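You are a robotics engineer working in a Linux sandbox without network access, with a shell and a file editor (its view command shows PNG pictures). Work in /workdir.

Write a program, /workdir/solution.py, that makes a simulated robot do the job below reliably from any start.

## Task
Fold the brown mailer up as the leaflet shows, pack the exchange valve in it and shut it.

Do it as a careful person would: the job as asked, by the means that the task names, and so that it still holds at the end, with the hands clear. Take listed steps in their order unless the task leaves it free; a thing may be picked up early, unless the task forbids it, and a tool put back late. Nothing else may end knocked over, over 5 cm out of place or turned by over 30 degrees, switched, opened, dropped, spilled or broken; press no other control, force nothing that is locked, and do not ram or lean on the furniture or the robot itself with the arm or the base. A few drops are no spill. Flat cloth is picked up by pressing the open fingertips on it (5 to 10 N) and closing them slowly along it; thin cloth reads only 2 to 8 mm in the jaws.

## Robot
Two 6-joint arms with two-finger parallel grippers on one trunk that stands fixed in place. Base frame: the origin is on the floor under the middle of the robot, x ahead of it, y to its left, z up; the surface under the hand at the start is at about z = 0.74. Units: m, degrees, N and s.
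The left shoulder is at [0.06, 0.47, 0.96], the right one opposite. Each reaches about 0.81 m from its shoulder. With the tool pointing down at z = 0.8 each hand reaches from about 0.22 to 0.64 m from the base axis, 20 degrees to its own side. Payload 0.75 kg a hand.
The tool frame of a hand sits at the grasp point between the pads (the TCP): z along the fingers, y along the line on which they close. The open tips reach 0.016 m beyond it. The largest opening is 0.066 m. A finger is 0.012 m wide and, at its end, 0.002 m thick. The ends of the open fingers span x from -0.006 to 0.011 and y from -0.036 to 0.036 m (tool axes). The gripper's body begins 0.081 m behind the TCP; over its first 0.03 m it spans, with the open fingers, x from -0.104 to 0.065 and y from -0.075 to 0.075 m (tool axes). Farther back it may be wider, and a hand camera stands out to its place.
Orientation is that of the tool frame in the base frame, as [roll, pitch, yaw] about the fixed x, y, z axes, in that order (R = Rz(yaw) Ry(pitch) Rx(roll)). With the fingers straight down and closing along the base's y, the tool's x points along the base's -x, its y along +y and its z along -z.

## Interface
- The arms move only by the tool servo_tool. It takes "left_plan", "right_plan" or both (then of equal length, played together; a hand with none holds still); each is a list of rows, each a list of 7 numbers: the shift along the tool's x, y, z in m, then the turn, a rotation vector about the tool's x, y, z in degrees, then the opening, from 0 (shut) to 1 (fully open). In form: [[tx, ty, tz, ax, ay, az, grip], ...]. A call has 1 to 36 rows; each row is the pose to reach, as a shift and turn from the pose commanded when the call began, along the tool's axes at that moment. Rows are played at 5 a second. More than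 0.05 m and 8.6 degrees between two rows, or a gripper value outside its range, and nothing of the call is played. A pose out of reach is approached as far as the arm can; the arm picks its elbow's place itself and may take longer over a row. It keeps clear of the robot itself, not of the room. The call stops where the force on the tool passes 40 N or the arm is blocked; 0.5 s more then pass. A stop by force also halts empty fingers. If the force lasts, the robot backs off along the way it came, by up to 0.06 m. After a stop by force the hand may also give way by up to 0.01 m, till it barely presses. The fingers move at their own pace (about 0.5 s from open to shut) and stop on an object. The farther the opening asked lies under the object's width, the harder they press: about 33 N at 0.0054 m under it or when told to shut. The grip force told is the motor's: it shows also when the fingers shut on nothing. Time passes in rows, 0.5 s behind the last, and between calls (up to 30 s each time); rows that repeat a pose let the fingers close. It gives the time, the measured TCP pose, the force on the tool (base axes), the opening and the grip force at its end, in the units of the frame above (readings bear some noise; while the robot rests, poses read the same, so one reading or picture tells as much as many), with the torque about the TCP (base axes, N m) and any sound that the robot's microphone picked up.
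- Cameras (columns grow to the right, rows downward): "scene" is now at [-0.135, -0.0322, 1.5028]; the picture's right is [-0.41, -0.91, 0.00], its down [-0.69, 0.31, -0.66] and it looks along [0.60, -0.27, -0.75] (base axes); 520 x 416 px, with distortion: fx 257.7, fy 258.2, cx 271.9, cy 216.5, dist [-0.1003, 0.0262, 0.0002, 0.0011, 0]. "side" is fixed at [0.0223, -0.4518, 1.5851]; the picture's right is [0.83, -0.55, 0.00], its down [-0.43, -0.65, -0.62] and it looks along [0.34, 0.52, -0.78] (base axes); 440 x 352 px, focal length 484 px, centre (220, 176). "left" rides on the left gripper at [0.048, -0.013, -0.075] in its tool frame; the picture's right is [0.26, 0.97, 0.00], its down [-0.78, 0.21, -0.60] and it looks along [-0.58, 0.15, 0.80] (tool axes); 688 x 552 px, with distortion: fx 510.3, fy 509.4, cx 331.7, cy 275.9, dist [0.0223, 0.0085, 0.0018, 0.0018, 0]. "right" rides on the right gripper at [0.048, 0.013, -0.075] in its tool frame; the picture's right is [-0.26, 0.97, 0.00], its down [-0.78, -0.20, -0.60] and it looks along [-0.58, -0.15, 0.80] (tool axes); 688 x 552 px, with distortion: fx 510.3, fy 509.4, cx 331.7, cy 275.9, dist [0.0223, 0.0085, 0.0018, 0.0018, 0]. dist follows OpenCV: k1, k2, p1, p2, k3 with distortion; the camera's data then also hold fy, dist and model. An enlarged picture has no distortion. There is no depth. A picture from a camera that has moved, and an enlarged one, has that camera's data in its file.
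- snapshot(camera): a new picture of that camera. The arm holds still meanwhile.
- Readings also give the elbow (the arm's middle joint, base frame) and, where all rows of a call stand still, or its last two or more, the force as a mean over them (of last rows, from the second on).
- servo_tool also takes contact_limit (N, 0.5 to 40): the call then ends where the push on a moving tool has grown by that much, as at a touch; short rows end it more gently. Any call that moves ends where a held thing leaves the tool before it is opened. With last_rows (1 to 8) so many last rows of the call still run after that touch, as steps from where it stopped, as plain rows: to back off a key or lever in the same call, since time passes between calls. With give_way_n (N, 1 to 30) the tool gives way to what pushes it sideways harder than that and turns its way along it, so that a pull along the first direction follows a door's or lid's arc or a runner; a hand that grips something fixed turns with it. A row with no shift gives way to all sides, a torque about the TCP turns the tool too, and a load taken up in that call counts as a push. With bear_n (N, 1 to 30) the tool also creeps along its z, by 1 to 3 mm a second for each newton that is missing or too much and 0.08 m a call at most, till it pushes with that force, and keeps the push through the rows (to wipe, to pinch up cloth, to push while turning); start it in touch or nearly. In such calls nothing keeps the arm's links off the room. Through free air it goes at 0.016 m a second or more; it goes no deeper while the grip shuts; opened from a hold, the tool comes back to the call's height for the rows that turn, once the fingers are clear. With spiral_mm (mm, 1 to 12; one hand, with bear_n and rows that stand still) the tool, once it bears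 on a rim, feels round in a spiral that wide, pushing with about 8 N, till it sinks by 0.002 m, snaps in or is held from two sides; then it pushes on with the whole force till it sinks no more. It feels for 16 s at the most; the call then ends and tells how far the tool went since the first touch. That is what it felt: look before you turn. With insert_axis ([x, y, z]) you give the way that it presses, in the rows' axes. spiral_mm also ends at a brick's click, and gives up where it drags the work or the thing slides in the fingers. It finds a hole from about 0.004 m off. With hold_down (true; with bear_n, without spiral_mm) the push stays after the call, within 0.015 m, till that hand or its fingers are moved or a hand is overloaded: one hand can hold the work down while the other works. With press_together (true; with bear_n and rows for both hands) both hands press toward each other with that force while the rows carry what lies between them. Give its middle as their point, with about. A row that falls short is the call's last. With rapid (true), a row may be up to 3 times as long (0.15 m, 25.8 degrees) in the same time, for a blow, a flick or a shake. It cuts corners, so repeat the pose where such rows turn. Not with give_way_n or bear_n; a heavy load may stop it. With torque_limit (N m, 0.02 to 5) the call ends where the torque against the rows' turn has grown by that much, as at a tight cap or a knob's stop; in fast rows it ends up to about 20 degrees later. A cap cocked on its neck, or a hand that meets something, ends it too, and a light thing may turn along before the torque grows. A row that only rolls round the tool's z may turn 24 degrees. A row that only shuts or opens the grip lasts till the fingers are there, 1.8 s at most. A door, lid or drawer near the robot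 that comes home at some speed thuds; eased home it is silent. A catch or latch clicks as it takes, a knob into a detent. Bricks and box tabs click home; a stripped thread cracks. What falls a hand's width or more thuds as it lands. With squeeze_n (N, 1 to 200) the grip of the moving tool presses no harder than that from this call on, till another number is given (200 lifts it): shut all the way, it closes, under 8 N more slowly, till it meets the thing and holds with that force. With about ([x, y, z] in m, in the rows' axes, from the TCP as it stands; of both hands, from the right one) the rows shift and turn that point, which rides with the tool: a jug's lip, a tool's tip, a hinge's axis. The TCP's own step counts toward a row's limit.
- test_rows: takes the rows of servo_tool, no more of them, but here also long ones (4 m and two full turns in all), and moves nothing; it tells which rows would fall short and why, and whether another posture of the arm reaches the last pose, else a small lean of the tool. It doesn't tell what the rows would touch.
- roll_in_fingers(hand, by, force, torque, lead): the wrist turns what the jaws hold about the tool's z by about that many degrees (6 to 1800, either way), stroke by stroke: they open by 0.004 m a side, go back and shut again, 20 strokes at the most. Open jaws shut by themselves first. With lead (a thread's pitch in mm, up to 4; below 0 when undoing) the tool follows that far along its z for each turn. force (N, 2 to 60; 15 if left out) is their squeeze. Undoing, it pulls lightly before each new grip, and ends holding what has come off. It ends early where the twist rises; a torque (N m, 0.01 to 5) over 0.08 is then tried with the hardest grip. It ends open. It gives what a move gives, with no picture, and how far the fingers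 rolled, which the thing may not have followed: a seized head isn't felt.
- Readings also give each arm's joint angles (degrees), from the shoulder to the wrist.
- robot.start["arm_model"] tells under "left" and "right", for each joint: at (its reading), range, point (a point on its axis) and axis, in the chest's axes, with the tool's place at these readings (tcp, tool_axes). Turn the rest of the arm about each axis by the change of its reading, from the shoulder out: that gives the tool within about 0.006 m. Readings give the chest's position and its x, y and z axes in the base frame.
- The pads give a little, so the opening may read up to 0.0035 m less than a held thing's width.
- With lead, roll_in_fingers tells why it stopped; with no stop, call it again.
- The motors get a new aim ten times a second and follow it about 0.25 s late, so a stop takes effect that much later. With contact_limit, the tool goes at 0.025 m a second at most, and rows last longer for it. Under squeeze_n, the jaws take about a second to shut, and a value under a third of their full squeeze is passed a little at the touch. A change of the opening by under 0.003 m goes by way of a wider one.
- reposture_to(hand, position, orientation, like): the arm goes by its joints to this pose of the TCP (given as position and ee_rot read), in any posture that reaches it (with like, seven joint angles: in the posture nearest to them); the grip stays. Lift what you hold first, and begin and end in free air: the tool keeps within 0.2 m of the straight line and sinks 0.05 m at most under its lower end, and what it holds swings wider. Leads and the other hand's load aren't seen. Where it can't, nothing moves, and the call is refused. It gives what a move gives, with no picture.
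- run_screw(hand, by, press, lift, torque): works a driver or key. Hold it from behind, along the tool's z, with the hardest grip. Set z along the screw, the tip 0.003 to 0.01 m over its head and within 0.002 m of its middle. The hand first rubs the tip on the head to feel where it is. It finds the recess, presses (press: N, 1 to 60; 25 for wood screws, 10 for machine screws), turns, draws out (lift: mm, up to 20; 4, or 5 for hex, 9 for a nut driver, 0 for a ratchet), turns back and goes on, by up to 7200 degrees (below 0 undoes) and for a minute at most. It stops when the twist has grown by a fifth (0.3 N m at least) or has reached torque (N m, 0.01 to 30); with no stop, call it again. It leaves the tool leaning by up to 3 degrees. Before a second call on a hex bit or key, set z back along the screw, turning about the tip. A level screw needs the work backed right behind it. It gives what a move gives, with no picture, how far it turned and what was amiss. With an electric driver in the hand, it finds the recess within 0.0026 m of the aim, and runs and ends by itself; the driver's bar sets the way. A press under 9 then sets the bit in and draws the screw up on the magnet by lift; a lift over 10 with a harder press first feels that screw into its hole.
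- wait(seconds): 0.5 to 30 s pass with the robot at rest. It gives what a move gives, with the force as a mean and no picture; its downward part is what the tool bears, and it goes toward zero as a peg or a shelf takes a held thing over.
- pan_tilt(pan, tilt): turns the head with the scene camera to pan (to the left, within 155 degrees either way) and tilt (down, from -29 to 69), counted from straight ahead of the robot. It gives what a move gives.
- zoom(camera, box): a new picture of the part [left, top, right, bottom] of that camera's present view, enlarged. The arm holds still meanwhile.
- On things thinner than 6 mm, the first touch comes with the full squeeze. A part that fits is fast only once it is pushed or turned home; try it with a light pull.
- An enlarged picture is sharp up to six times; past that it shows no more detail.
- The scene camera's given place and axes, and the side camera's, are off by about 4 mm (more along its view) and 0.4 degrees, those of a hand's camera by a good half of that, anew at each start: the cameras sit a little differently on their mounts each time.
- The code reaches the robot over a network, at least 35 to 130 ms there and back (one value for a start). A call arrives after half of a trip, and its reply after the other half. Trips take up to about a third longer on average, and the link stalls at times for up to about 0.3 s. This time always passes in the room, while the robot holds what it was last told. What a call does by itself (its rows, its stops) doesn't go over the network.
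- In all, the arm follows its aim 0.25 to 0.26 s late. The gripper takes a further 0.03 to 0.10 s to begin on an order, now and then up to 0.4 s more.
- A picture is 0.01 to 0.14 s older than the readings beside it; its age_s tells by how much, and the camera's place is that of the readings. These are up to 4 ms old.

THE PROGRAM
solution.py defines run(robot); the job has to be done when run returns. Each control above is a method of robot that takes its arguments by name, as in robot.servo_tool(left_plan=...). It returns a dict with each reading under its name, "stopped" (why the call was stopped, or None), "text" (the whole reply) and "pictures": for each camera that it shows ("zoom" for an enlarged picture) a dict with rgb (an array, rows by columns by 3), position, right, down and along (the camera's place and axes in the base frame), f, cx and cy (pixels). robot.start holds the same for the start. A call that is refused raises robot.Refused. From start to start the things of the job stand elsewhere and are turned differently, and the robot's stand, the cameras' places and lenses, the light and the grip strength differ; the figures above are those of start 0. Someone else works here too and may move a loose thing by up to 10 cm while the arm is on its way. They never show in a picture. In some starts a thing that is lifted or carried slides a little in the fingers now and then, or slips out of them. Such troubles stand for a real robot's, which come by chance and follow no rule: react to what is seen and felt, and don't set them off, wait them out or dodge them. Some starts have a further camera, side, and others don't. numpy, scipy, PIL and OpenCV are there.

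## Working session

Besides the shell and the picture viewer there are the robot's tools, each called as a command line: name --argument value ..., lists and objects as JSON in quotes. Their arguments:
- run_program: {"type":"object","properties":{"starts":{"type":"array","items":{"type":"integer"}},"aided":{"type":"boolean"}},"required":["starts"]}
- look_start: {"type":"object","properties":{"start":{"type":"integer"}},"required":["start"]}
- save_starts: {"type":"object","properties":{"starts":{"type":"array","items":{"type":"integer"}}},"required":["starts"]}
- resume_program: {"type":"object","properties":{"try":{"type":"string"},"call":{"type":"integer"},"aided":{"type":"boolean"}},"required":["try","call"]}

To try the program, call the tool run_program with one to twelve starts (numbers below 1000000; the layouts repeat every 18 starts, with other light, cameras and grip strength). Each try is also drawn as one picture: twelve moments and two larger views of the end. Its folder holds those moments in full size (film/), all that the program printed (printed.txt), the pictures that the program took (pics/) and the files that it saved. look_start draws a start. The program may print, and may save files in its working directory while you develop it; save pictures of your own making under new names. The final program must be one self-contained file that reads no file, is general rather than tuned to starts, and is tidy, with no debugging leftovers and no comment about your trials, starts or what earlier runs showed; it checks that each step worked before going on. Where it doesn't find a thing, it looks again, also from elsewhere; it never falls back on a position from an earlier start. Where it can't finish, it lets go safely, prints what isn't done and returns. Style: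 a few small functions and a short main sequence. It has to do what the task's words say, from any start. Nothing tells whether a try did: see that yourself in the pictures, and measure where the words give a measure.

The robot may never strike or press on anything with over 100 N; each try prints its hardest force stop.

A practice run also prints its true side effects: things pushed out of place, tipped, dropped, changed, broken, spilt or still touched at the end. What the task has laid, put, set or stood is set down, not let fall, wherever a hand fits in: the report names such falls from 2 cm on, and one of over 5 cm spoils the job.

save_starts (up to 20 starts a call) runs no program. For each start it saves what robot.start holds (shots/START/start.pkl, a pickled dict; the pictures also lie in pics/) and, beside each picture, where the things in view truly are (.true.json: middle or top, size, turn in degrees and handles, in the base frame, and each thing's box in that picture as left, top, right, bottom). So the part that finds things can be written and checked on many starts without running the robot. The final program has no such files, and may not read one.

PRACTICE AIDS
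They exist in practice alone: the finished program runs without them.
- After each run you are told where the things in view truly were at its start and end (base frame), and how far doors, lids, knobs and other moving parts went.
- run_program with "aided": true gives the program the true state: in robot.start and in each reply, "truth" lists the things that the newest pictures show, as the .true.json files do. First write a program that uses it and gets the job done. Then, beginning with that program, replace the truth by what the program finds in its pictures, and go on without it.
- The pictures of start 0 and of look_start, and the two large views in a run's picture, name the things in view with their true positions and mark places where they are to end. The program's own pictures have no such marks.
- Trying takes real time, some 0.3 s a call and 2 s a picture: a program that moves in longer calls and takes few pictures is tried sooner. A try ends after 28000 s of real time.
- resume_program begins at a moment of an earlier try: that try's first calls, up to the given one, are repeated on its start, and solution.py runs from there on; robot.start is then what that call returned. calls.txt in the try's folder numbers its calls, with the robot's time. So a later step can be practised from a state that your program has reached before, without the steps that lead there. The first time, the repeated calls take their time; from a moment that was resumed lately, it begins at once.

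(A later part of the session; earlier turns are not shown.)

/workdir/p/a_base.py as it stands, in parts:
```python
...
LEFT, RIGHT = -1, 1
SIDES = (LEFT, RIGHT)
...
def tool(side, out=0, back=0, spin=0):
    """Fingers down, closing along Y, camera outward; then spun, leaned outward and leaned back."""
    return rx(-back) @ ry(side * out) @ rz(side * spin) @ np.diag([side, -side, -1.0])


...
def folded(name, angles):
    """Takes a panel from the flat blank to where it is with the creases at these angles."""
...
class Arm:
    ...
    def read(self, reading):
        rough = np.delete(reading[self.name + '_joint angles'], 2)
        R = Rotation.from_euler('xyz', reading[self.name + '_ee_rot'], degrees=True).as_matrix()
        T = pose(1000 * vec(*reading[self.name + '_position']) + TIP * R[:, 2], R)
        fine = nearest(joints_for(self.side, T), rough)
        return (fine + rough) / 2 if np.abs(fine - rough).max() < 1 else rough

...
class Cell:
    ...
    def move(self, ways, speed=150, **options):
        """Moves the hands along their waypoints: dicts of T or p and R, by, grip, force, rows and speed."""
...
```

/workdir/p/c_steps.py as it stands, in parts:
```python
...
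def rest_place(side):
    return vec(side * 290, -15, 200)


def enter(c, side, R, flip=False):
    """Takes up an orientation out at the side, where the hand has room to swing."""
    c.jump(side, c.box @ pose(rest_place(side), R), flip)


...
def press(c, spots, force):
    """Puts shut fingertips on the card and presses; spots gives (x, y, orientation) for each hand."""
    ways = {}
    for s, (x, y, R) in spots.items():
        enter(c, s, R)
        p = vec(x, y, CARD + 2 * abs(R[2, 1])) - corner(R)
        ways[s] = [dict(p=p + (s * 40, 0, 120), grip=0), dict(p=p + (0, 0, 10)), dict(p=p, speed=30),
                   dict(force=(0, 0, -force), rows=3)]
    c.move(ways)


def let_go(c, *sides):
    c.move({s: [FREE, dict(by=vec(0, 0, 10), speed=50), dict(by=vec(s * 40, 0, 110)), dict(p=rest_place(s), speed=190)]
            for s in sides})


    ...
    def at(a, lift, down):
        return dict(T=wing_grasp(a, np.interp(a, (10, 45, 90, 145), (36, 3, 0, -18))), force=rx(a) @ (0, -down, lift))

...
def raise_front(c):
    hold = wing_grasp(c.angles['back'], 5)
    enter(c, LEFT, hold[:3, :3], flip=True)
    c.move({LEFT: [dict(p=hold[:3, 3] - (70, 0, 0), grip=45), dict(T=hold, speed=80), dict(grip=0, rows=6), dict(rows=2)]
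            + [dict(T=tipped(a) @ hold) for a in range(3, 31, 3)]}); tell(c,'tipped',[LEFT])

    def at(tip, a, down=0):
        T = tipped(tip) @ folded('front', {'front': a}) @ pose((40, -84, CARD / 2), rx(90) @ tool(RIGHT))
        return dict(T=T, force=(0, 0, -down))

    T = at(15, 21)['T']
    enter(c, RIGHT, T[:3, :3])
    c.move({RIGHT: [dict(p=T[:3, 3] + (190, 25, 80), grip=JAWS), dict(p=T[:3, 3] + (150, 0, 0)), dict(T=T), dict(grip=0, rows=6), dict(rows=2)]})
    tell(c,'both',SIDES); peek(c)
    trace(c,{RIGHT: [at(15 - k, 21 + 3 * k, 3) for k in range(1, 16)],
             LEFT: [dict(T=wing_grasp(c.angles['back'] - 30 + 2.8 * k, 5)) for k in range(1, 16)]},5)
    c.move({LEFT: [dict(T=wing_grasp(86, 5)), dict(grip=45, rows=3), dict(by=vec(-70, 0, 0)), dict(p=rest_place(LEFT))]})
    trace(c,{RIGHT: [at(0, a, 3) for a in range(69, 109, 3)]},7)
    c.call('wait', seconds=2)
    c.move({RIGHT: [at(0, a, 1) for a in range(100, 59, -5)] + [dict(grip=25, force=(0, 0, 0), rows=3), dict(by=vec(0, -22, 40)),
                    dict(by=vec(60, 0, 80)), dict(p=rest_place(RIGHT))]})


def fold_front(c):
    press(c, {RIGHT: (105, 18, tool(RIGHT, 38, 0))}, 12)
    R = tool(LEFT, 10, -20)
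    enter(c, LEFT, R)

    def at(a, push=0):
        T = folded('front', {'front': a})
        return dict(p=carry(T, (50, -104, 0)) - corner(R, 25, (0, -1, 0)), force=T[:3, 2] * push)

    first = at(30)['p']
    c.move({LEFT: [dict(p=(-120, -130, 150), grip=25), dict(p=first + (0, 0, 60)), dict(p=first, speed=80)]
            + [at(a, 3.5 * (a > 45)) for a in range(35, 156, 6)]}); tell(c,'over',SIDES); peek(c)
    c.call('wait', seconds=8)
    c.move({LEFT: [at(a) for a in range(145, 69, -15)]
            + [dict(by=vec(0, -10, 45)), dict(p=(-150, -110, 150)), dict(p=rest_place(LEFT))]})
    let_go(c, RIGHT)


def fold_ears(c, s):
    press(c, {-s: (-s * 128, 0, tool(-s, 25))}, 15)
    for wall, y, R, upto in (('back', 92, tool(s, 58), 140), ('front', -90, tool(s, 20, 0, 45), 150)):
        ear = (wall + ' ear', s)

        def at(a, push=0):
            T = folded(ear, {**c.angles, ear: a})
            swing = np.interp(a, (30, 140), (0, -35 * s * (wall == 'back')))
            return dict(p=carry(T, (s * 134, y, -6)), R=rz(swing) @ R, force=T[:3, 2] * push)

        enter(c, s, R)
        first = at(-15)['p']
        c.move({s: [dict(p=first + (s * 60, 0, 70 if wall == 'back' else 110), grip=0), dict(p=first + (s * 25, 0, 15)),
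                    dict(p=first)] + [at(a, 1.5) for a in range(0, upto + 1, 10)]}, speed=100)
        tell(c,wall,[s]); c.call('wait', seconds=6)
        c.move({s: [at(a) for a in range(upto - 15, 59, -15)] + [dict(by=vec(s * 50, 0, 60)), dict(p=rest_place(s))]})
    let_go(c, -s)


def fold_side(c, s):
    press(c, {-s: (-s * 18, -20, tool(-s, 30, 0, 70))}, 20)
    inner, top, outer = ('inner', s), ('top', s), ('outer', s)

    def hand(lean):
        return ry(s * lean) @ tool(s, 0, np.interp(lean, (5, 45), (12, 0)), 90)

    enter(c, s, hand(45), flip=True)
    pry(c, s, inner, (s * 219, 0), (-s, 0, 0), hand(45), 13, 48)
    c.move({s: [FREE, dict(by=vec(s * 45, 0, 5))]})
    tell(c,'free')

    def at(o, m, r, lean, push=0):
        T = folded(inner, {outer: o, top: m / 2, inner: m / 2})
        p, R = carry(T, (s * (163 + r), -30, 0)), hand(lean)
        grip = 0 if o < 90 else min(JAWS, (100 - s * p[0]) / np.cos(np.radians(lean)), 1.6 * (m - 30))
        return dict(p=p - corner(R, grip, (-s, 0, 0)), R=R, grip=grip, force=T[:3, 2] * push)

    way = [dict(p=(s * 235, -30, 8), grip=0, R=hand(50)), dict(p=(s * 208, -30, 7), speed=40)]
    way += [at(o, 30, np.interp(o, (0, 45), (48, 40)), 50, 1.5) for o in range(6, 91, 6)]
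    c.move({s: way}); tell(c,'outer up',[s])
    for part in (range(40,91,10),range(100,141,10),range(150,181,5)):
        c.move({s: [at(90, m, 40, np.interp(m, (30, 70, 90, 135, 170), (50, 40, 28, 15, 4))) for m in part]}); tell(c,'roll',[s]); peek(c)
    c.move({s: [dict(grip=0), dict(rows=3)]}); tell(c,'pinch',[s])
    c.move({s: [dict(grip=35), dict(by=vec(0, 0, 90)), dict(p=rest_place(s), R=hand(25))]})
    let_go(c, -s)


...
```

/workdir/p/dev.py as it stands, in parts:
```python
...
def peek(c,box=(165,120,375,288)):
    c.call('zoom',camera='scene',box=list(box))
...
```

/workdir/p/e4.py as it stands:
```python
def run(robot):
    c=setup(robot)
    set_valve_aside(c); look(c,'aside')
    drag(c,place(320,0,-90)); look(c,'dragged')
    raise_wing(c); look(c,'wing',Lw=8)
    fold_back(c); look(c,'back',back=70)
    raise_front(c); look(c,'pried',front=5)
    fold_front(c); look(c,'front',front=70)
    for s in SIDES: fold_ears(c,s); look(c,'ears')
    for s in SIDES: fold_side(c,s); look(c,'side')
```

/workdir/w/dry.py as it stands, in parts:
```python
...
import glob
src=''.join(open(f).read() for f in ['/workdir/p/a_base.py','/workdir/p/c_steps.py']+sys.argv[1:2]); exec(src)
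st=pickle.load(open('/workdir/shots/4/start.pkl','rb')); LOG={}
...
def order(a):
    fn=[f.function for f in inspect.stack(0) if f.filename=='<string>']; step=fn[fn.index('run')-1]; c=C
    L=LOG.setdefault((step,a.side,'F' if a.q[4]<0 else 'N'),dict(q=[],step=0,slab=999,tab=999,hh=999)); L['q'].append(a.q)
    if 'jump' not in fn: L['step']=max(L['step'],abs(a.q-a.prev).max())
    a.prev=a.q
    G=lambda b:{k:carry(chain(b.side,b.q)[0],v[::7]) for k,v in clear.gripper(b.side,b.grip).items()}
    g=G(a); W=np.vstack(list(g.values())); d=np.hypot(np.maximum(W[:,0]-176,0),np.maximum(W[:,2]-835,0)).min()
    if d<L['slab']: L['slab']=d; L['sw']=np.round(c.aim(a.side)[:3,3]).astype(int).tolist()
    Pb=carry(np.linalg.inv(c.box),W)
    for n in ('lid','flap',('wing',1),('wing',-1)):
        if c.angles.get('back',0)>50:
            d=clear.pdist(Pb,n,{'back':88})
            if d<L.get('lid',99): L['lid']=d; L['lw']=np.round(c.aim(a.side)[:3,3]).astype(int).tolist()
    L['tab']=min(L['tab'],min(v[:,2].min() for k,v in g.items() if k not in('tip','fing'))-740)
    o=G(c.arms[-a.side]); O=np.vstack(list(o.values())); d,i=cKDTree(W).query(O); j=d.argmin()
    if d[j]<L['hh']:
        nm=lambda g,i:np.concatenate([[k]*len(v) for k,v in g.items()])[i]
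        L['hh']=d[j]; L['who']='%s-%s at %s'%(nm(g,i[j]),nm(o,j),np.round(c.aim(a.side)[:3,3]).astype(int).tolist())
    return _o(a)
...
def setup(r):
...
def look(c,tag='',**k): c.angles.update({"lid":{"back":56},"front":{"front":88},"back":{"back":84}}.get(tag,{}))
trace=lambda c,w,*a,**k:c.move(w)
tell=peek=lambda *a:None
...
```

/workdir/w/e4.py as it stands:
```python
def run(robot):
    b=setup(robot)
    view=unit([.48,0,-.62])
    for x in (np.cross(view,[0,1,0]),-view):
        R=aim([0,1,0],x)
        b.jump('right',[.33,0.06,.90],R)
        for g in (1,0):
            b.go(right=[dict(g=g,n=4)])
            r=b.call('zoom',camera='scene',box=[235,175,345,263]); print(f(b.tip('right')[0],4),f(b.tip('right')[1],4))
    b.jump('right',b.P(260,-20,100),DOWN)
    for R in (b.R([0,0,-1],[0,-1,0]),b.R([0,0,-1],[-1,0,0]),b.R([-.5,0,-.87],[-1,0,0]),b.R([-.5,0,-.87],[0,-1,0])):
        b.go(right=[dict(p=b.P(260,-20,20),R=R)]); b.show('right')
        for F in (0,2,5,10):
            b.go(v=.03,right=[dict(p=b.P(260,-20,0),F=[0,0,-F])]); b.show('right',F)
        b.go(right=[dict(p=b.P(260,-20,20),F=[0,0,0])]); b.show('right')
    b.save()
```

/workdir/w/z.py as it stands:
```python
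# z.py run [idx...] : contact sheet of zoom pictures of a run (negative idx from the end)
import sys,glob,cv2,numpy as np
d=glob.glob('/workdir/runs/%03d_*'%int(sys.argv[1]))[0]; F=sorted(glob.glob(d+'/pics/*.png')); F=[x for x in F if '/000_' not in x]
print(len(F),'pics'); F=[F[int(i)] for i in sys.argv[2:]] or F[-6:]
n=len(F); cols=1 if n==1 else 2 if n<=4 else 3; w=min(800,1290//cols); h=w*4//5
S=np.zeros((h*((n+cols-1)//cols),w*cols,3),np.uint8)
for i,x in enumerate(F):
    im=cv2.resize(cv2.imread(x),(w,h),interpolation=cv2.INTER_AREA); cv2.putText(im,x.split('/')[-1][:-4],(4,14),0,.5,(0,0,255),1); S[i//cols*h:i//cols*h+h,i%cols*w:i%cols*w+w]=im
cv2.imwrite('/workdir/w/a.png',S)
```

resume_program --try "031_start4" --call 40 --aided true

```text
start 4: the program ran to its end; ended at 189 s after 25 calls; force stops 0; side effects: none; picture: runs/036_start4/film.png
truly, at the start (base frame, m): brown mailer middle [0.32, 0.021, 0.741], turned -83.0 degrees; exchange valve middle [0.491, -0.175, 0.763], turned 6.0 degrees; brown mailer inside top [0.324, 0.021, 0.743], turned -83.0 degrees; brown mailer right wall top middle [0.339, -0.138, 0.741], turned to 0.0 degrees (shut 90.0, open 0.0); brown mailer right inner wall middle [0.342, -0.17, 0.741], turned to 0.0 degrees (shut 90.0, open 0.0); brown mailer right outer wall middle [0.335, -0.106, 0.741], turned to -0.0 degrees (shut 90.0, open 0.0); brown mailer right front ear middle [0.248, -0.109, 0.741], turned to -0.0 degrees (shut 90.0, open 0.0); brown mailer left outer wall middle [0.306, 0.148, 0.741], turned to -0.0 degrees (shut 90.0, open 0.0); brown mailer left back ear middle [0.393, 0.151, 0.741], turned to 0.0 degrees (shut 90.0, open 0.0); brown mailer left wall top middle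 [0.302, 0.18, 0.741], turned to 0.0 degrees (shut 90.0, open 0.0); brown mailer right back ear middle [0.42, -0.09, 0.741], turned to 0.0 degrees (shut 90.0, open 0.0); brown mailer left inner wall middle [0.299, 0.211, 0.741], turned to 0.0 degrees (shut 90.0, open 0.0); brown mailer left front ear middle [0.221, 0.131, 0.741], turned to -0.0 degrees (shut 90.0, open 0.0); brown mailer back wall middle [0.408, 0.031, 0.741], turned to -0.0 degrees (shut 90.0, open 0.0); brown mailer front wall middle [0.233, 0.011, 0.741], turned to 0.0 degrees (shut 90.0, open 0.0); brown mailer left lid wing middle [0.483, 0.148, 0.741], turned to 0.0 degrees (shut 90.0, open 0.0)
truly, at the end (base frame, m): brown mailer middle [0.417, 0.004, 0.741], turned -98.0 degrees; exchange valve middle [0.578, -0.278, 0.763], turned -91.0 degrees; brown mailer inside top [0.421, 0.004, 0.743], turned -98.0 degrees; brown mailer left lid wing middle [0.51, 0.101, 0.856], turned to 2.2 degrees (shut 90.0, open 0.0); brown mailer left inner wall middle [0.442, 0.194, 0.742], turned to -0.0 degrees (shut 90.0, open 0.0); brown mailer right lid wing middle [0.482, -0.114, 0.856], turned to 0.1 degrees (shut 90.0, open 0.0); brown mailer right inner wall middle [0.391, -0.186, 0.742], turned to -0.0 degrees (shut 90.0, open 0.0); brown mailer left wall top middle [0.438, 0.163, 0.742], turned to 1.0 degrees (shut 90.0, open 0.0); brown mailer right wall top middle [0.396, -0.154, 0.742], turned to 0.2 degrees (shut 90.0, open 0.0); brown mailer left front ear middle [0.368, 0.132, 0.769], turned to -8.9 degrees (shut 90.0, open 0.0); brown mailer right front ear middle [0.337, -0.107, 0.769], turned to -8.9 degrees (shut 90.0, open 0.0); brown mailer left back ear middle [0.497, 0.116, 0.769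], turned to -0.7 degrees (shut 90.0, open 0.0); brown mailer left outer wall middle [0.434, 0.131, 0.741], turned to -0.0 degrees (shut 90.0, open 0.0); brown mailer right back ear middle [0.465, -0.124, 0.769], turned to -1.4 degrees (shut 90.0, open 0.0); brown mailer right outer wall middle [0.4, -0.122, 0.741], turned to -0.0 degrees (shut 90.0, open 0.0); brown mailer tuck flap middle [0.511, -0.008, 0.936], turned to 0.1 degrees (shut 90.0, open 0.0)
truly, parts that move: brown mailer right wall top turns from 90 (shut) to 0 (open) degrees: 0 at the start, 0 to 0.2 on the way, 0.2 at the end; brown mailer right inner wall turns from 90 (shut) to 0 (open) degrees: 0 at the start, -0.1 to 0 on the way, -0 at the end; brown mailer right outer wall turns from 90 (shut) to 0 (open) degrees: -0 at the start, -0 to 0.5 on the way, -0 at the end; brown mailer right front ear turns from 90 (shut) to 0 (open) degrees: -0 at the start, -23.4 to 0.1 on the way, -8.9 at the end; brown mailer left outer wall turns from 90 (shut) to 0 (open) degrees: -0 at the start, -0 to 0.8 on the way, -0 at the end; brown mailer left back ear turns from 90 (shut) to 0 (open) degrees: 0 at the start, -0.7 to 0 on the way, -0.7 at the end; brown mailer left wall top turns from 90 (shut) to 0 (open) degrees: 0 at the start, 0 to 1.1 on the way, 1 at the end; brown mailer right back ear turns from 90 (shut) to 0 (open) degrees: 0 at the start, -1.5 to 0 on the way, -1.4 at the end
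41 resumed box [412.0, 4.0, -97.0] back~83 Lw=2
43 tipped box [417.0, 5.0, -97.0] tilt16 z0.759 back=70 Lw=4 |l err[0, 1, 0] F[-1, -6, 2] w2.0
45 both box [417.0, 5.0, -97.0] tilt16 z0.759 front=14 back=70 Lw=4 |l err[-1, 1, 0] F[0, -4, 1] w2.0 |r err[0, 2, 0] F[2, -1, 3] w2.8
47 r5 box [415.0, 7.0, -97.0] tilt12 z0.754 front=28 back=78 Lw=5 |r err[-1, 0, 2] F[1, 1, 0] w2.8 |l err[-2, 1, 0] F[0, 6, -4] w2.0
48 r10 box [414.0, 7.0, -97.0] tilt6 z0.748 front=44 back=86 Lw=5 |r err[-1, -1, 0] F[0, -1, -1] w2.8 |l err[-1, 1, 0] F[1, 5, -4] w2.0
49 r15 box [413.0, 6.0, -96.8] front=60 back=93 lid=2 Lw=5 |r err[0, -1, -1] F[4, -1, 4] w2.7 |l err[0, 1, 0] F[0, 5, -3] w2.0
51 r7 box [413.0, 6.0, -96.8] front=84 back=83 Lw~5 |r err[-1, -1, 0] F[4, -1, 2] w2.0
52 r14 box [412.0, 6.0, -96.8] front=106 back=83 Lw=2 |r err[-1, -1, 1] F[4, -2, 4] w2.1
55 pried box [412.0, 4.0, -97.4] front~106 back~83 Lw=2
60 over box [416.0, 3.0, -97.7] front=141 back=80 Lfe=-6 Lw~2 Rfe=-7 |l err[4, -6, 7] F[-14, -15, 16] w25.7 |r err[2, 4, 0] F[5, -2, 17] w0.0
65 front box [417.0, 4.0, -97.7] front~86 back~80 Lfe=-9 Lw=2 Rfe=-9
```

```bash
cd /workdir; python - <<'E'
s=open('p/c_steps.py').read()
s=s.replace("(50, -104, 0)","(35, -104, 0)").replace("for a in range(35, 156, 6)]}); tell(c,'over',SIDES); peek(c)","for a in range(35, 144, 6)]}); tell(c,'over',SIDES)").replace("for a in range(145, 69, -15)]","for a in range(130, 69, -15)]")
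s=s.replace("tell(c,'both',SIDES); peek(c)","tell(c,'both',SIDES)")
s=s.replace("    trace(c,{RIGHT: [at(15 - k","    c.move({RIGHT: [at(15 - k").replace("for k in range(1, 16)]},5)","for k in range(1, 16)]})")
s=s.replace("trace(c,{RIGHT: [at(0, a, 3) for a in range(69, 109, 3)]},7)","c.move({RIGHT: [at(0, a, 3) for a in range(69, 109, 3)]})")
s=s.replace("dict(p=T[:3, 3] + (150, 0, 0)), dict(T=T)","dict(p=T[:3, 3] + (140, 12, 8)), dict(T=T)")
open('p/c_steps.py','w').write(s)
E
cat > p/e5.py <<'E'
def run(robot):
    c=setup(robot)
    for s in SIDES: fold_ears(c,s); look(c,'ears')
E
python w/dry.py p/e5.py 36 65;./mk p/e5.py 36 65
```

```text
TROUBLE a joint of the right arm would reach its end [array([ 30.,  43.,  89.,  41.,  47., -89.]), array([  46.,   38.,  115.,  179.,   30., -178.])]
fold_ears 1 N q1max 44 q3 27..179 q4 27..61 q5 -178..-64 q2max 134 step 7 slab 132 table 36 hands 173   
fold_ears -1 N q1max 57 q3 27..137 q4 35..84 q5 -149..-83 q2max 110 step 9 slab 132 table 46 hands 112   LID 0 [-76, 31, 40]
```

resume_program --try "036_start4" --call 65 --aided true

```text
start 4: the program crashed; ended at 240 s after 16 calls; force stops 0; side effects: mailer left side is still touched; picture: runs/037_start4/film.png
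truly, at the start (base frame, m): brown mailer middle [0.32, 0.021, 0.741], turned -83.0 degrees; exchange valve middle [0.491, -0.175, 0.763], turned 6.0 degrees; brown mailer inside top [0.324, 0.021, 0.743], turned -83.0 degrees; brown mailer right wall top middle [0.339, -0.138, 0.741], turned to 0.0 degrees (shut 90.0, open 0.0); brown mailer right inner wall middle [0.342, -0.17, 0.741], turned to 0.0 degrees (shut 90.0, open 0.0); brown mailer right outer wall middle [0.335, -0.106, 0.741], turned to -0.0 degrees (shut 90.0, open 0.0); brown mailer right front ear middle [0.248, -0.109, 0.741], turned to -0.0 degrees (shut 90.0, open 0.0); brown mailer left outer wall middle [0.306, 0.148, 0.741], turned to -0.0 degrees (shut 90.0, open 0.0); brown mailer left back ear middle [0.393, 0.151, 0.741], turned to 0.0 degrees (shut 90.0, open 0.0); brown mailer left wall top middle [0.302, 0.18, 0.741], turned to 0.0 degrees (shut 90.0, open 0.0); brown mailer right back ear middle [0.42, -0.09, 0.741], turned to 0.0 degrees (shut 90.0, open 0.0); brown mailer left inner wall middle [0.299, 0.211, 0.741], turned to 0.0 degrees (shut 90.0, open 0.0); brown mailer left front ear middle [0.221, 0.131, 0.741], turned to -0.0 degrees (shut 90.0, open 0.0); brown mailer back wall middle [0.408, 0.031, 0.741], turned to -0.0 degrees (shut 90.0, open 0.0); brown mailer front wall middle [0.233, 0.011, 0.741], turned to 0.0 degrees (shut 90.0, open 0.0); brown mailer left lid wing middle [0.483, 0.148, 0.741], turned to 0.0 degrees (shut 90.0, open 0.0)
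truly, at the end (base frame, m): brown mailer middle [0.418, 0.005, 0.741], turned -98.0 degrees; exchange valve middle [0.578, -0.278, 0.763], turned -91.0 degrees; brown mailer inside top [0.422, 0.004, 0.743], turned -98.0 degrees; brown mailer left outer wall middle [0.435, 0.131, 0.741], turned to -0.1 degrees (shut 90.0, open 0.0); brown mailer left wall top middle [0.439, 0.163, 0.741], turned to 1.0 degrees (shut 90.0, open 0.0); brown mailer left back ear middle [0.47, 0.098, 0.774], turned to 79.7 degrees (shut 90.0, open 0.0); brown mailer left front ear middle [0.391, 0.107, 0.775], turned to 84.9 degrees (shut 90.0, open 0.0); brown mailer left inner wall middle [0.443, 0.195, 0.742], turned to -0.0 degrees (shut 90.0, open 0.0); brown mailer left lid wing middle [0.514, 0.102, 0.856], turned to 2.1 degrees (shut 90.0, open 0.0); brown mailer back wall middle [0.482, -0.004, 0.77], turned to 77.9 degrees (shut 90.0, open 0.0); brown mailer front wall middle [0.353, 0.014, 0.769], turned to 75.9 degrees (shut 90.0, open 0.0); brown mailer lid middle [0.5, -0.006, 0.854], turned to 0.4 degrees (shut 90.0, open 0.0); brown mailer right inner wall middle [0.393, -0.185, 0.742], turned to -0.0 degrees (shut 90.0, open 0.0); brown mailer right lid wing middle [0.486, -0.113, 0.856], turned to 0.1 degrees (shut 90.0, open 0.0); brown mailer tuck flap middle [0.517, -0.008, 0.936], turned to 0.1 degrees (shut 90.0, open 0.0); brown mailer right wall top middle [0.397, -0.153, 0.742], turned to 0.5 degrees (shut 90.0, open 0.0)
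truly, parts that move: brown mailer right wall top turns from 90 (shut) to 0 (open) degrees: 0 at the start, 0 to 0.5 on the way, 0.5 at the end; brown mailer right inner wall turns from 90 (shut) to 0 (open) degrees: 0 at the start, -0.1 to 0 on the way, -0 at the end; brown mailer right outer wall turns from 90 (shut) to 0 (open) degrees: -0 at the start, -0.1 to 0.5 on the way, -0 at the end; brown mailer right front ear turns from 90 (shut) to 0 (open) degrees: -0 at the start, -23.4 to 0.1 on the way, -8.8 at the end; brown mailer left outer wall turns from 90 (shut) to 0 (open) degrees: -0 at the start, -0.1 to 0.8 on the way, -0.1 at the end; brown mailer left back ear turns from 90 (shut) to 0 (open) degrees: 0 at the start, -0.7 to 137.8 on the way, 79.7 at the end; brown mailer left wall top turns from 90 (shut) to 0 (open) degrees: 0 at the start, 0 to 1.1 on the way, 1 at the end; brown mailer right back ear turns from 90 (shut) to 0 (open) degrees: 0 at the start, -1.5 to 0 on the way, -1.4 at the end
66 resumed box [417.0, 4.0, -97.7] front~86 back~80 Lfe=-9 Lw=2 Rfe=-9
70 back box [418.0, 5.0, -97.4] front=86 back=84 Lfe=-9 Lbe=138 Lw=2 Rfe=-9 |l err[-1, 1, 2] F[-2, -2, 2] w0.3
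74 front box [418.0, 5.0, -97.4] front=76 back=78 Lfe=145 Lbe=80 Lw~2 Rfe=-9 |l err[1, -2, 0] F[2, 4, -2] w0.3
78 ears box [418.0, 5.0, -97.4] front~76 back~78 Lfe=85 Lbe=80 Lw=2 Rfe=-9
Traceback (most recent call last):
  File "solution.py", line 592, in run
    for s in SIDES: fold_ears(c,s); look(c,'ears')
                    ~~~~~~~~~^^^^^
  File "solution.py", line 541, in fold_ears
    c.move({s: [dict(p=first + (s * 60, 0, 70 if wall == 'back' else 110), grip=0), dict(p=first + (s * 25, 0, 15)),
    ~~~~~~^^^^^^^^^^^^^^^^^^^^^^^^^^^^^^^^^^^^^^^^^^^^^^^^^^^^^^^^^^^^^^^^^^^^^^^^^^^^^^^^^^^^^^^^^^^^^^^^^^^^^^^^^^
  File "solution.py", line 282, in move
    goal = arm.order()
  File "solution.py", line 207, in order
    raise Trouble(f'a joint of the {self.name} arm would reach its end')
<run_path>.Trouble: a joint of the right arm would reach its end
```

```bash
cd /workdir; python - <<'E'
s=open('p/c_steps.py').read()
s=s.replace("""        enter(c, s, R)
        first = at(-15)['p']""","""        enter(c, s, R, flip=wall == 'back')
        first = at(-15)['p']""")
open('p/c_steps.py','w').write(s)
E
cat > p/e5.py <<'E'
def run(robot):
    c=setup(robot)
    fold_ears(c,RIGHT); look(c,'ears')
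    fold_side(c,LEFT); look(c,'side')
E
python w/dry.py p/e4.py | grep ears;python w/dry.py p/e5.py 37 78;./mk p/e5.py 37 78; python w/z.py 37 -1
```

```text
fold_ears 1 N q1max 38 q3 21..37 q4 30..63 q5 -126..-75 q2max 116 step 4 slab 97 table 68 hands 98   LID 9 [96, -20, 34]
fold_ears -1 F q1max 49 q3 -116..-23 q4 -70..-30 q5 13..56 q2max 126 step 11 slab 140 table 38 hands 152   
fold_ears -1 N q1max 38 q3 21..37 q4 30..63 q5 -126..-75 q2max 116 step 4 slab 94 table 68 hands 101   LID 7 [-120, 0, 17]
fold_ears 1 F q1max 49 q3 -116..-23 q4 -70..-30 q5 13..56 q2max 126 step 11 slab 152 table 38 hands 155   
fold_ears -1 N q1max 42 q3 32..40 q4 47..74 q5 -94..-83 q2max 94 step 4 slab 203 table 70 hands 353   
fold_ears 1 F q1max 44 q3 -108..-1 q4 -62..-30 q5 2..56 q2max 140 step 11 slab 135 table 36 hands 173   
fold_ears 1 N q1max 34 q3 19..28 q4 24..57 q5 -114..-90 q2max 121 step 4 slab 67 table 88 hands 118   
fold_side 1 N q1max 43 q3 29..38 q4 26..54 q5 -153..-124 q2max 122 step 6 slab 97 table 44 hands 198   
fold_side -1 F q1max 48 q3 -163..-104 q4 -76..-41 q5 -50..32 q2max 107 step 10 slab 154 table 7 hands 30   LID 0 [-90, -38, 23]
3 pics
```

View /workdir/w/a.png

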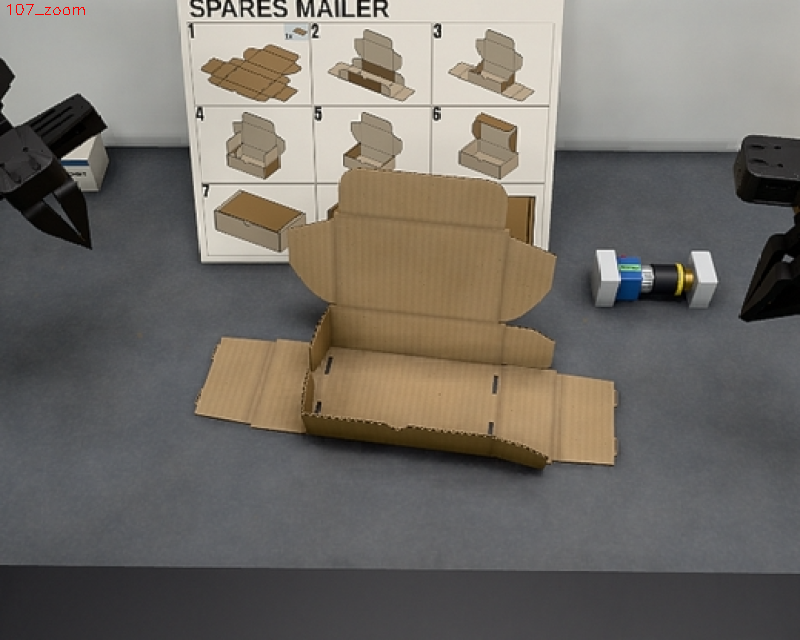

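```bash
cd /workdir; sed -i 's/carry(chain(b.side,b.q)\[0\],v\[::7\])/carry(b.true_pose(b.q),v[::7])/' w/dry.py; python w/dry.py p/e5.py 37 78
```

```text
fold_ears -1 N q1max 42 q3 32..40 q4 47..74 q5 -94..-83 q2max 94 step 4 slab 187 table 68 hands 341   LID 7 [-120, 0, 17]
fold_ears 1 F q1max 44 q3 -108..-1 q4 -62..-30 q5 2..56 q2max 140 step 11 slab 134 table 35 hands 155   
fold_ears 1 N q1max 34 q3 19..28 q4 24..57 q5 -114..-90 q2max 121 step 4 slab 68 table 88 hands 98   
fold_side 1 N q1max 43 q3 29..38 q4 26..54 q5 -153..-124 q2max 122 step 6 slab 94 table 44 hands 173   
fold_side -1 F q1max 48 q3 -163..-104 q4 -76..-41 q5 -50..32 q2max 107 step 10 slab 127 table 7 hands 18 rail-rail at [-92, -38, 22]  
```

resume_program --try "037_start4" --call 78 --aided true

```text
start 4: the program ran to its end; ended at 322 s after 32 calls; force stops 0; side effects: none; picture: runs/038_start4/film.png
truly, at the start (base frame, m): brown mailer middle [0.32, 0.021, 0.741], turned -83.0 degrees; exchange valve middle [0.491, -0.175, 0.763], turned 6.0 degrees; brown mailer inside top [0.324, 0.021, 0.743], turned -83.0 degrees; brown mailer right wall top middle [0.339, -0.138, 0.741], turned to 0.0 degrees (shut 90.0, open 0.0); brown mailer right inner wall middle [0.342, -0.17, 0.741], turned to 0.0 degrees (shut 90.0, open 0.0); brown mailer right outer wall middle [0.335, -0.106, 0.741], turned to -0.0 degrees (shut 90.0, open 0.0); brown mailer right front ear middle [0.248, -0.109, 0.741], turned to -0.0 degrees (shut 90.0, open 0.0); brown mailer left outer wall middle [0.306, 0.148, 0.741], turned to -0.0 degrees (shut 90.0, open 0.0); brown mailer left back ear middle [0.393, 0.151, 0.741], turned to 0.0 degrees (shut 90.0, open 0.0); brown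 mailer left wall top middle [0.302, 0.18, 0.741], turned to 0.0 degrees (shut 90.0, open 0.0); brown mailer right back ear middle [0.42, -0.09, 0.741], turned to 0.0 degrees (shut 90.0, open 0.0); brown mailer left inner wall middle [0.299, 0.211, 0.741], turned to 0.0 degrees (shut 90.0, open 0.0); brown mailer left front ear middle [0.221, 0.131, 0.741], turned to -0.0 degrees (shut 90.0, open 0.0); brown mailer back wall middle [0.408, 0.031, 0.741], turned to -0.0 degrees (shut 90.0, open 0.0); brown mailer front wall middle [0.233, 0.011, 0.741], turned to 0.0 degrees (shut 90.0, open 0.0); brown mailer left lid wing middle [0.483, 0.148, 0.741], turned to 0.0 degrees (shut 90.0, open 0.0)
truly, at the end (base frame, m): brown mailer middle [0.433, 0.012, 0.741], turned -95.0 degrees; exchange valve middle [0.578, -0.278, 0.763], turned -91.0 degrees; brown mailer inside top [0.437, 0.011, 0.743], turned -95.0 degrees; brown mailer left inner wall middle [0.444, 0.138, 0.816], turned to 60.0 degrees (shut 90.0, open 0.0); brown mailer left wall top middle [0.445, 0.149, 0.788], turned to 9.5 degrees (shut 90.0, open 0.0); brown mailer left lid wing middle [0.531, 0.112, 0.854], turned to 2.0 degrees (shut 90.0, open 0.0); brown mailer right inner wall middle [0.417, -0.179, 0.742], turned to -0.1 degrees (shut 90.0, open 0.0); brown mailer right lid wing middle [0.514, -0.104, 0.854], turned to 0.1 degrees (shut 90.0, open 0.0); brown mailer right wall top middle [0.42, -0.148, 0.742], turned to 0.4 degrees (shut 90.0, open 0.0); brown mailer left outer wall middle [0.443, 0.129, 0.764], turned to 49.0 degrees (shut 90.0, open 0.0); brown mailer left front ear middle [0.398, 0.112, 0.776], turned to 84.9 degrees (shut 90.0, open 0.0); brown mailer left back ear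 middle [0.483, 0.107, 0.775], turned to 79.7 degrees (shut 90.0, open 0.0); brown mailer right front ear middle [0.382, -0.078, 0.776], turned to 91.8 degrees (shut 90.0, open 0.0); brown mailer right outer wall middle [0.422, -0.115, 0.742], turned to 0.2 degrees (shut 90.0, open 0.0); brown mailer right back ear middle [0.466, -0.091, 0.775], turned to 78.6 degrees (shut 90.0, open 0.0); brown mailer tuck flap middle [0.544, 0.002, 0.933], turned to 0.1 degrees (shut 90.0, open 0.0)
truly, parts that move: brown mailer right wall top turns from 90 (shut) to 0 (open) degrees: 0 at the start, 0 to 0.5 on the way, 0.4 at the end; brown mailer right inner wall turns from 90 (shut) to 0 (open) degrees: 0 at the start, -0.1 to 0 on the way, -0.1 at the end; brown mailer right outer wall turns from 90 (shut) to 0 (open) degrees: -0 at the start, -0.1 to 0.2 on the way, 0.2 at the end; brown mailer right front ear turns from 90 (shut) to 0 (open) degrees: -0 at the start, -8.9 to 156.1 on the way, 91.8 at the end; brown mailer left outer wall turns from 90 (shut) to 0 (open) degrees: -0 at the start, -0.1 to 92.2 on the way, 49 at the end; brown mailer left back ear turns from 90 (shut) to 0 (open) degrees: 0 at the start, -0.7 to 137.8 on the way, 79.7 at the end; brown mailer left wall top turns from 90 (shut) to 0 (open) degrees: 0 at the start, -1.1 to 24.3 on the way, 9.5 at the end; brown mailer right back ear turns from 90 (shut) to 0 (open) degrees: 0 at the start, -1.4 to 136 on the way, 78.6 at the end
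79 resumed box [418.0, 5.0, -97.4] front~76 back~78 Lfe=85 Lbe=80 Lw=2 Rfe=-9
83 back box [418.0, 5.0, -97.7] front~76 back=84 Lfe=85 Lbe=80 Lw=2 Rfe=-9 Rbe=136 |r err[2, 2, 1] F[3, -1, 2] w0.0
87 front box [432.0, 11.0, -94.5] front=67 back=77 Lfe=85 Lbe=80 Lw=2 Rfe=156 Rbe=79 |r err[1, 1, 0] F[4, -1, 1] w0.0
91 ears box [432.0, 9.0, -94.5] front~70 back~77 Lfe=85 Lbe=80 Lw=2 Rfe=92 Rbe=79
96 push 1.4 box [432.0, 10.0, -94.5] front=70 back=77 Lfe=85 Lbe=80 Lw=2 Rfe=92 Rbe=79 |l err[-2, -1, 1] F[-12, -6, 5] w41.0 |r err[0, 0, -1] F[13, -2, 23] w0.0
97 pried box [432.0, 10.0, -94.5] front=70 back=77 Lfe=85 Lbe=80 Lt=14 Li=32 Lw=2 Rfe=92 Rbe=79 |l err[-3, 0, -1] F[-8, 1, 3] w40.4 |r err[0, 0, -1] F[12, -3, 23] w0.0
99 free box [432.0, 10.0, -94.7] front=70 back=77 Lfe=85 Lbe=80 Li=12 Lw=2 Rfe=92 Rbe=79
100 outer up box [433.0, 10.0, -94.8] front=70 back=76 Lfe=92 Lbe=91 Lo=91 Lt=8 Li=24 Lw=2 Rfe=92 Rbe=79 |l err[-1, 0, -1] F[-3, -4, 1] w0.6
101 roll box [433.0, 10.0, -94.8] front=69 back=75 Lfe=96 Lbe=95 Lo=92 Lt=24 Li=62 Lw=2 Rfe=92 Rbe=79 |l err[-1, 4, 3] F[-2, -2, 3] w53.1
103 roll box [433.0, 10.0, -94.8] front=70 back=74 Lfe=96 Lbe=98 Lo=92 Lt=20 Li=101 Lw=2 Rfe=92 Rbe=79 |l err[1, 5, 14] F[-6, -8, 14] w37.6
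105 roll box [433.0, 10.0, -94.8] front=70 back=74 Lfe=92 Lbe=92 Lo=91 Lt=18 Li=107 Lw=2 Rfe=92 Rbe=79 |l err[12, 6, 24] F[1, -1, 13] w34.3
107 pinch box [433.0, 10.0, -94.8] front=70 back=74 Lfe=89 Lbe=90 Lo=90 Lt=18 Li=109 Lw=2 Rfe=92 Rbe=79 |l err[11, 6, 24] F[1, 0, 13] w33.8
110 side box [433.0, 12.0, -94.9] front~71 back~74 Lfe=85 Lbe=80 Lo=49 Lt=10 Li=60 Lw=2 Rfe=92 Rbe=79
```

```bash
cd /workdir; python w/z.py 38 -4 -3 -2 -1
```

```text
7 pics
```

View /workdir/w/a.png

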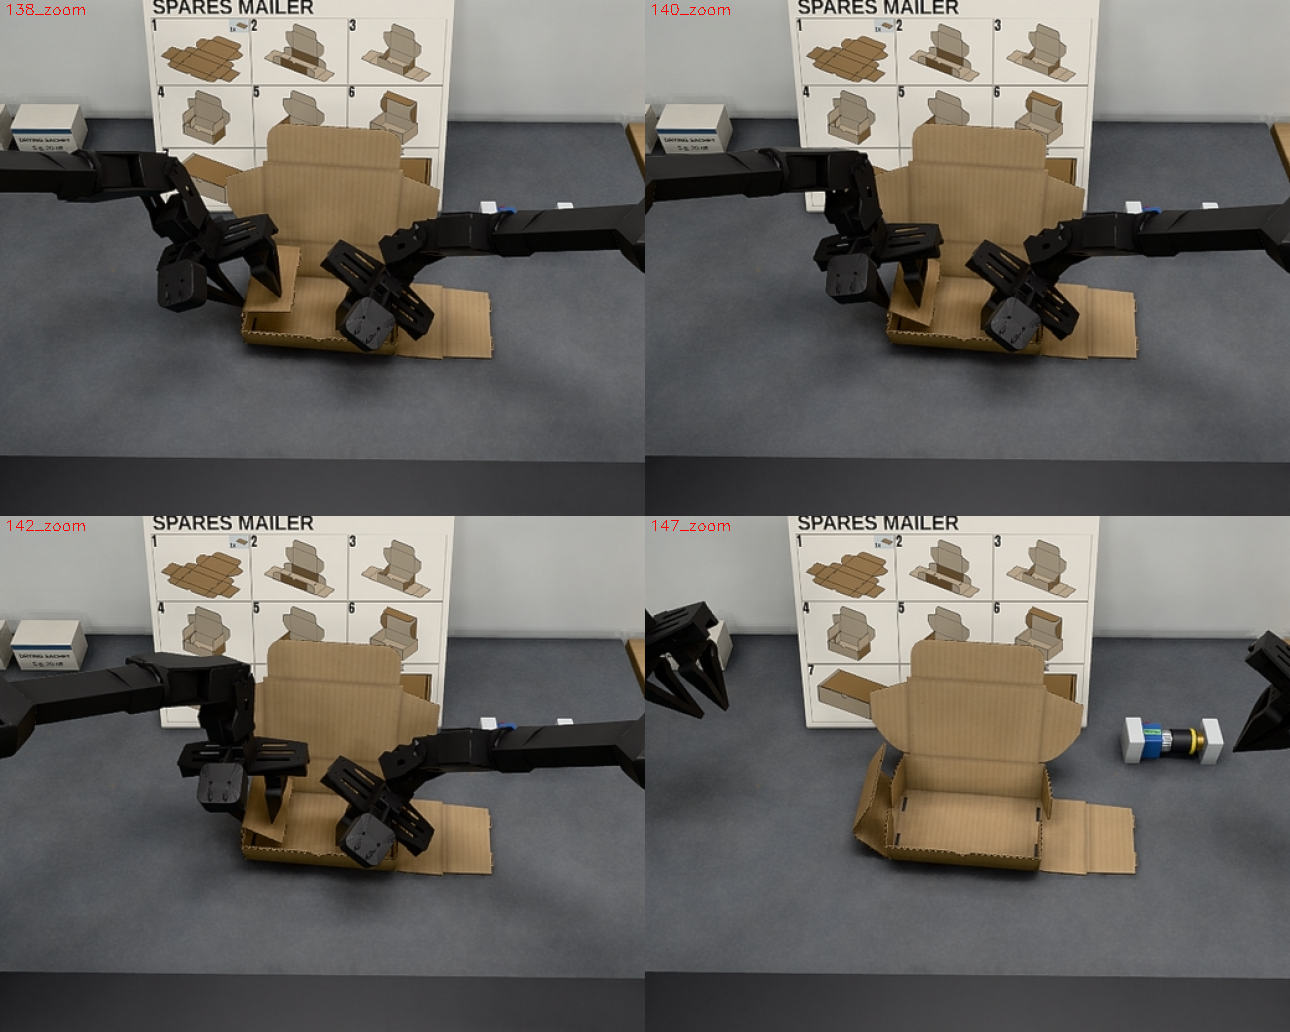

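```bash
cd /workdir; python - <<'E'
s=open('p/c_steps.py').read()
s=s.replace('''def fold_side(c, s):
    press(c, {-s: (-s * 18, -20, tool(-s, 30, 0, 70))}, 20)
''','''def hold_down(c, side):
    press(c, {side: (side * 22, -20, tool(side, 32, 0, 70))}, 22)


def square_walls(c, s):
    R = tool(s, 35)
    enter(c, s, R)
    c.move({s: [dict(p=(s * 175, 115, 135), grip=0), dict(p=(s * 118, 115, 125)), dict(p=(s * 118, 53, 125), speed=60), dict(rows=3),
                dict(p=(s * 118, 80, 125), speed=30), dict(p=(s * 175, 80, 135)), dict(p=(s * 140, -100, 90)), dict(p=(s * 80, -100, 42)),
                dict(p=(s * 80, -61, 42), speed=60), dict(rows=3), dict(p=(s * 80, -75, 42), speed=30), dict(p=(s * 140, -85, 90)), dict(p=rest_place(s))]})


def fold_side(c, s):
''')
s=s.replace("""        T = folded(inner, {outer: o, top: m / 2, inner: m / 2})""","""        t = np.interp(m, (0, 60, 150, 180), (0, 20, 22, 90))
        T = folded(inner, {outer: o, top: t, inner: m - t})""")
s=s.replace("for part in (range(40,91,10),range(100,141,10),range(150,181,5)):","for part in (range(40,91,10),range(100,141,10),range(145,161,5),range(165,181,5)):")
s=s.replace("tell(c,'roll',[s]); peek(c)","tell(c,'roll',[s])")
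s=s.replace("dict(rows=3)]}); tell(c,'pinch',[s])","dict(rows=3)]}); tell(c,'pinch',[s]); peek(c)")
s=s.replace("    press(c, {-s: (-s * 128, 0, tool(-s, 25))}, 15)\n    for wall","    for wall")
s=s.replace("dict(p=rest_place(s))]})\n    let_go(c, -s)\n\n\ndef hold_down","dict(p=rest_place(s))]})\n\n\ndef hold_down")
s=s.replace("R=hand(25))]})\n    let_go(c, -s)","R=hand(25))]})")
open('p/c_steps.py','w').write(s)
E
cat > p/e5.py <<'E'
def run(robot):
    c=setup(robot)
    hold_down(c,RIGHT); square_walls(c,LEFT); look(c,'square')
    fold_side(c,LEFT); let_go(c,RIGHT); look(c,'side')
E
python w/dry.py p/e5.py 38 91;./mk p/e5.py 38 91
```

```text
hold_down 1 N q1max 45 q3 34..43 q4 29..58 q5 -160..-134 q2max 115 step 4 slab 110 table 40 hands 289   
square_walls -1 N q1max 50 q3 41..67 q4 36..74 q5 -105..-79 q2max 118 step 8 slab 92 table 88 hands 93   LID 0 [-118, 74, 125]
fold_side -1 F q1max 48 q3 -163..-100 q4 -76..-39 q5 -51..35 q2max 110 step 11 slab 129 table 7 hands 26 rail-rail at [-92, -38, 24]  
fold_side 1 N q1max 45 q3 43..43 q4 29..29 q5 -143..-143 q2max 85 step 0 slab 110 table 40 hands 181   
let_go 1 N q1max 45 q3 34..43 q4 29..58 q5 -160..-134 q2max 115 step 5 slab 110 table 40 hands 284   
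```

resume_program --try "038_start4" --call 91 --aided true

```text
start 4: the program crashed; ended at 329 s after 19 calls; force stops 1, the hardest at 46 N; side effects: mailer is still touched; mailer left inner is still touched; picture: runs/039_start4/film.png
truly, at the start (base frame, m): brown mailer middle [0.32, 0.021, 0.741], turned -83.0 degrees; exchange valve middle [0.491, -0.175, 0.763], turned 6.0 degrees; brown mailer inside top [0.324, 0.021, 0.743], turned -83.0 degrees; brown mailer right wall top middle [0.339, -0.138, 0.741], turned to 0.0 degrees (shut 90.0, open 0.0); brown mailer right inner wall middle [0.342, -0.17, 0.741], turned to 0.0 degrees (shut 90.0, open 0.0); brown mailer right outer wall middle [0.335, -0.106, 0.741], turned to -0.0 degrees (shut 90.0, open 0.0); brown mailer right front ear middle [0.248, -0.109, 0.741], turned to -0.0 degrees (shut 90.0, open 0.0); brown mailer left outer wall middle [0.306, 0.148, 0.741], turned to -0.0 degrees (shut 90.0, open 0.0); brown mailer left back ear middle [0.393, 0.151, 0.741], turned to 0.0 degrees (shut 90.0, open 0.0); brown mailer left wall top middle [0.302, 0.18, 0.741], turned to 0.0 degrees (shut 90.0, open 0.0); brown mailer right back ear middle [0.42, -0.09, 0.741], turned to 0.0 degrees (shut 90.0, open 0.0); brown mailer left inner wall middle [0.299, 0.211, 0.741], turned to 0.0 degrees (shut 90.0, open 0.0); brown mailer left front ear middle [0.221, 0.131, 0.741], turned to -0.0 degrees (shut 90.0, open 0.0); brown mailer back wall middle [0.408, 0.031, 0.741], turned to -0.0 degrees (shut 90.0, open 0.0); brown mailer front wall middle [0.233, 0.011, 0.741], turned to 0.0 degrees (shut 90.0, open 0.0); brown mailer left lid wing middle [0.483, 0.148, 0.741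], turned to 0.0 degrees (shut 90.0, open 0.0)
truly, at the end (base frame, m): brown mailer middle [0.435, 0.008, 0.741], turned -96.0 degrees; exchange valve middle [0.578, -0.278, 0.763], turned -91.0 degrees; brown mailer inside top [0.439, 0.008, 0.743], turned -96.0 degrees; brown mailer left wall top middle [0.446, 0.102, 0.8], turned to 75.7 degrees (shut 90.0, open 0.0); brown mailer left inner wall middle [0.442, 0.071, 0.802], turned to 12.0 degrees (shut 90.0, open 0.0); brown mailer front wall middle [0.374, 0.015, 0.77], turned to 85.0 degrees (shut 90.0, open 0.0); brown mailer left front ear middle [0.411, 0.106, 0.771], turned to 90.2 degrees (shut 90.0, open 0.0); brown mailer left outer wall middle [0.446, 0.106, 0.771], turned to 90.4 degrees (shut 90.0, open 0.0); brown mailer right front ear middle [0.39, -0.081, 0.771], turned to 92.5 degrees (shut 90.0, open 0.0); brown mailer left back ear middle [0.482, 0.099, 0.772], turned to 90.1 degrees (shut 90.0, open 0.0); brown mailer right back ear middle [0.461, -0.095, 0.772], turned to 78.7 degrees (shut 90.0, open 0.0); brown mailer back wall middle [0.497, 0.001, 0.77], turned to 83.5 degrees (shut 90.0, open 0.0); brown mailer right outer wall middle [0.421, -0.118, 0.742], turned to 0.1 degrees (shut 90.0, open 0.0); brown mailer left lid wing middle [0.517, 0.108, 0.858], turned to 2.4 degrees (shut 90.0, open 0.0); brown mailer right wall top middle [0.418, -0.151, 0.742], turned to 0.4 degrees (shut 90.0, open 0.0); brown mailer lid middle [0.506, 0.001, 0.856], turned to 1.2 degrees (shut 90.0, open 0.0)
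truly, parts that move: brown mailer right wall top turns from 90 (shut) to 0 (open) degrees: 0 at the start, 0 to 0.5 on the way, 0.4 at the end; brown mailer right inner wall turns from 90 (shut) to 0 (open) degrees: 0 at the start, 0 to 0 on the way, -0 at the end; brown mailer right outer wall turns from 90 (shut) to 0 (open) degrees: -0 at the start, -0 to 0.1 on the way, 0.1 at the end; brown mailer right front ear turns from 90 (shut) to 0 (open) degrees: -0 at the start, -8.8 to 157.2 on the way, 92.5 at the end; brown mailer left outer wall turns from 90 (shut) to 0 (open) degrees: -0 at the start, -0.1 to 91.5 on the way, 90.4 at the end; brown mailer left back ear turns from 90 (shut) to 0 (open) degrees: 0 at the start, 0 to 98.8 on the way, 90.1 at the end; brown mailer left wall top turns from 90 (shut) to 0 (open) degrees: 0 at the start, 0 to 84.8 on the way, 75.7 at the end; brown mailer right back ear turns from 90 (shut) to 0 (open) degrees: 0 at the start, -1.4 to 136.5 on the way, 78.7 at the end
92 resumed box [432.0, 9.0, -94.3] front~70 back~77 Lfe=85 Lbe=80 Lw=2 Rfe=92 Rbe=79
98 square box [435.0, 8.0, -96.1] front=87 back=83 Lfe=85 Lbe=80 Lw~2 Rfe=92 Rbe=79
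101 push 1.6 box [435.0, 8.0, -96.1] front=87 back=83 Lfe=85 Lbe=80 Lw=2 Rfe=92 Rbe=79 |l err[0, -1, 0] F[-10, -4, 3] w41.4 |r err[2, 3, -1] F[15, -3, 27] w0.0
102 pried box [435.0, 8.0, -96.1] front=87 back=83 Lfe=85 Lbe=80 Lt=19 Li=26 Lw=2 Rfe=92 Rbe=79 |l err[-3, -1, -2] F[-8, 1, 2] w40.3 |r err[2, 3, -1] F[13, -3, 26] w0.0
104 free box [435.0, 8.0, -96.1] front=87 back=83 Lfe=85 Lbe=80 Lt=4 Li=7 Lw=2 Rfe=92 Rbe=79
105 outer up box [435.0, 8.0, -96.4] front=86 back=80 Lfe=90 Lbe=90 Lo=90 Lt=14 Li=17 Lw=2 Rfe=92 Rbe=79 |l err[0, 0, -1] F[-3, -4, 2] w0.2
106 roll box [435.0, 8.0, -96.4] front=86 back=81 Lfe=92 Lbe=96 Lo=91 Lt=75 Li=13 Lw=2 Rfe=92 Rbe=79 |l err[10, 6, 20] F[-2, -5, 16] w48.3
107 roll box [435.0, 8.0, -96.4] front=85 back=82 Lfe=107 Lbe=99 Lo=92 Lt=81 Li=15 Lw=2 Rfe=92 Rbe=79 |l err[12, 8, 35] F[-7, -11, 29] w31.0
108 roll box [435.0, 8.0, -96.4] front=85 back=83 Lfe=106 Lbe=98 Lo=91 Lt=83 Li=15 Lw=2 Rfe=92 Rbe=79 |l err[12, 8, 38] F[-8, -13, 30] w21.7
109 roll box [435.0, 8.0, -96.4] front=85 back=83 Lfe=104 Lbe=98 Lo=91 Lt=85 Li=15 Lw=2 Rfe=92 Rbe=79 |l err[12, 8, 43] F[-5, -9, 37] w9.7
Traceback (most recent call last):
  File "solution.py", line 602, in run
    fold_side(c,LEFT); let_go(c,RIGHT); look(c,'side')
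    ~~~~~~~~~^^^^^^^^
  File "solution.py", line 581, in fold_side
    c.move({s: [dict(grip=0), dict(rows=3)]}); tell(c,'pinch',[s]); peek(c)
    ~~~~~~^^^^^^^^^^^^^^^^^^^^^^^^^^^^^^^^^^^
  File "solution.py", line 290, in move
    raise Trouble(f'a move was stopped ({stopped})')
<run_path>.Trouble: a move was stopped (stopped in row 1 (left hand): the force on the tool passed its limit at 46 N (the readings are from after the stop); the commanded pose is now the measured one)
```

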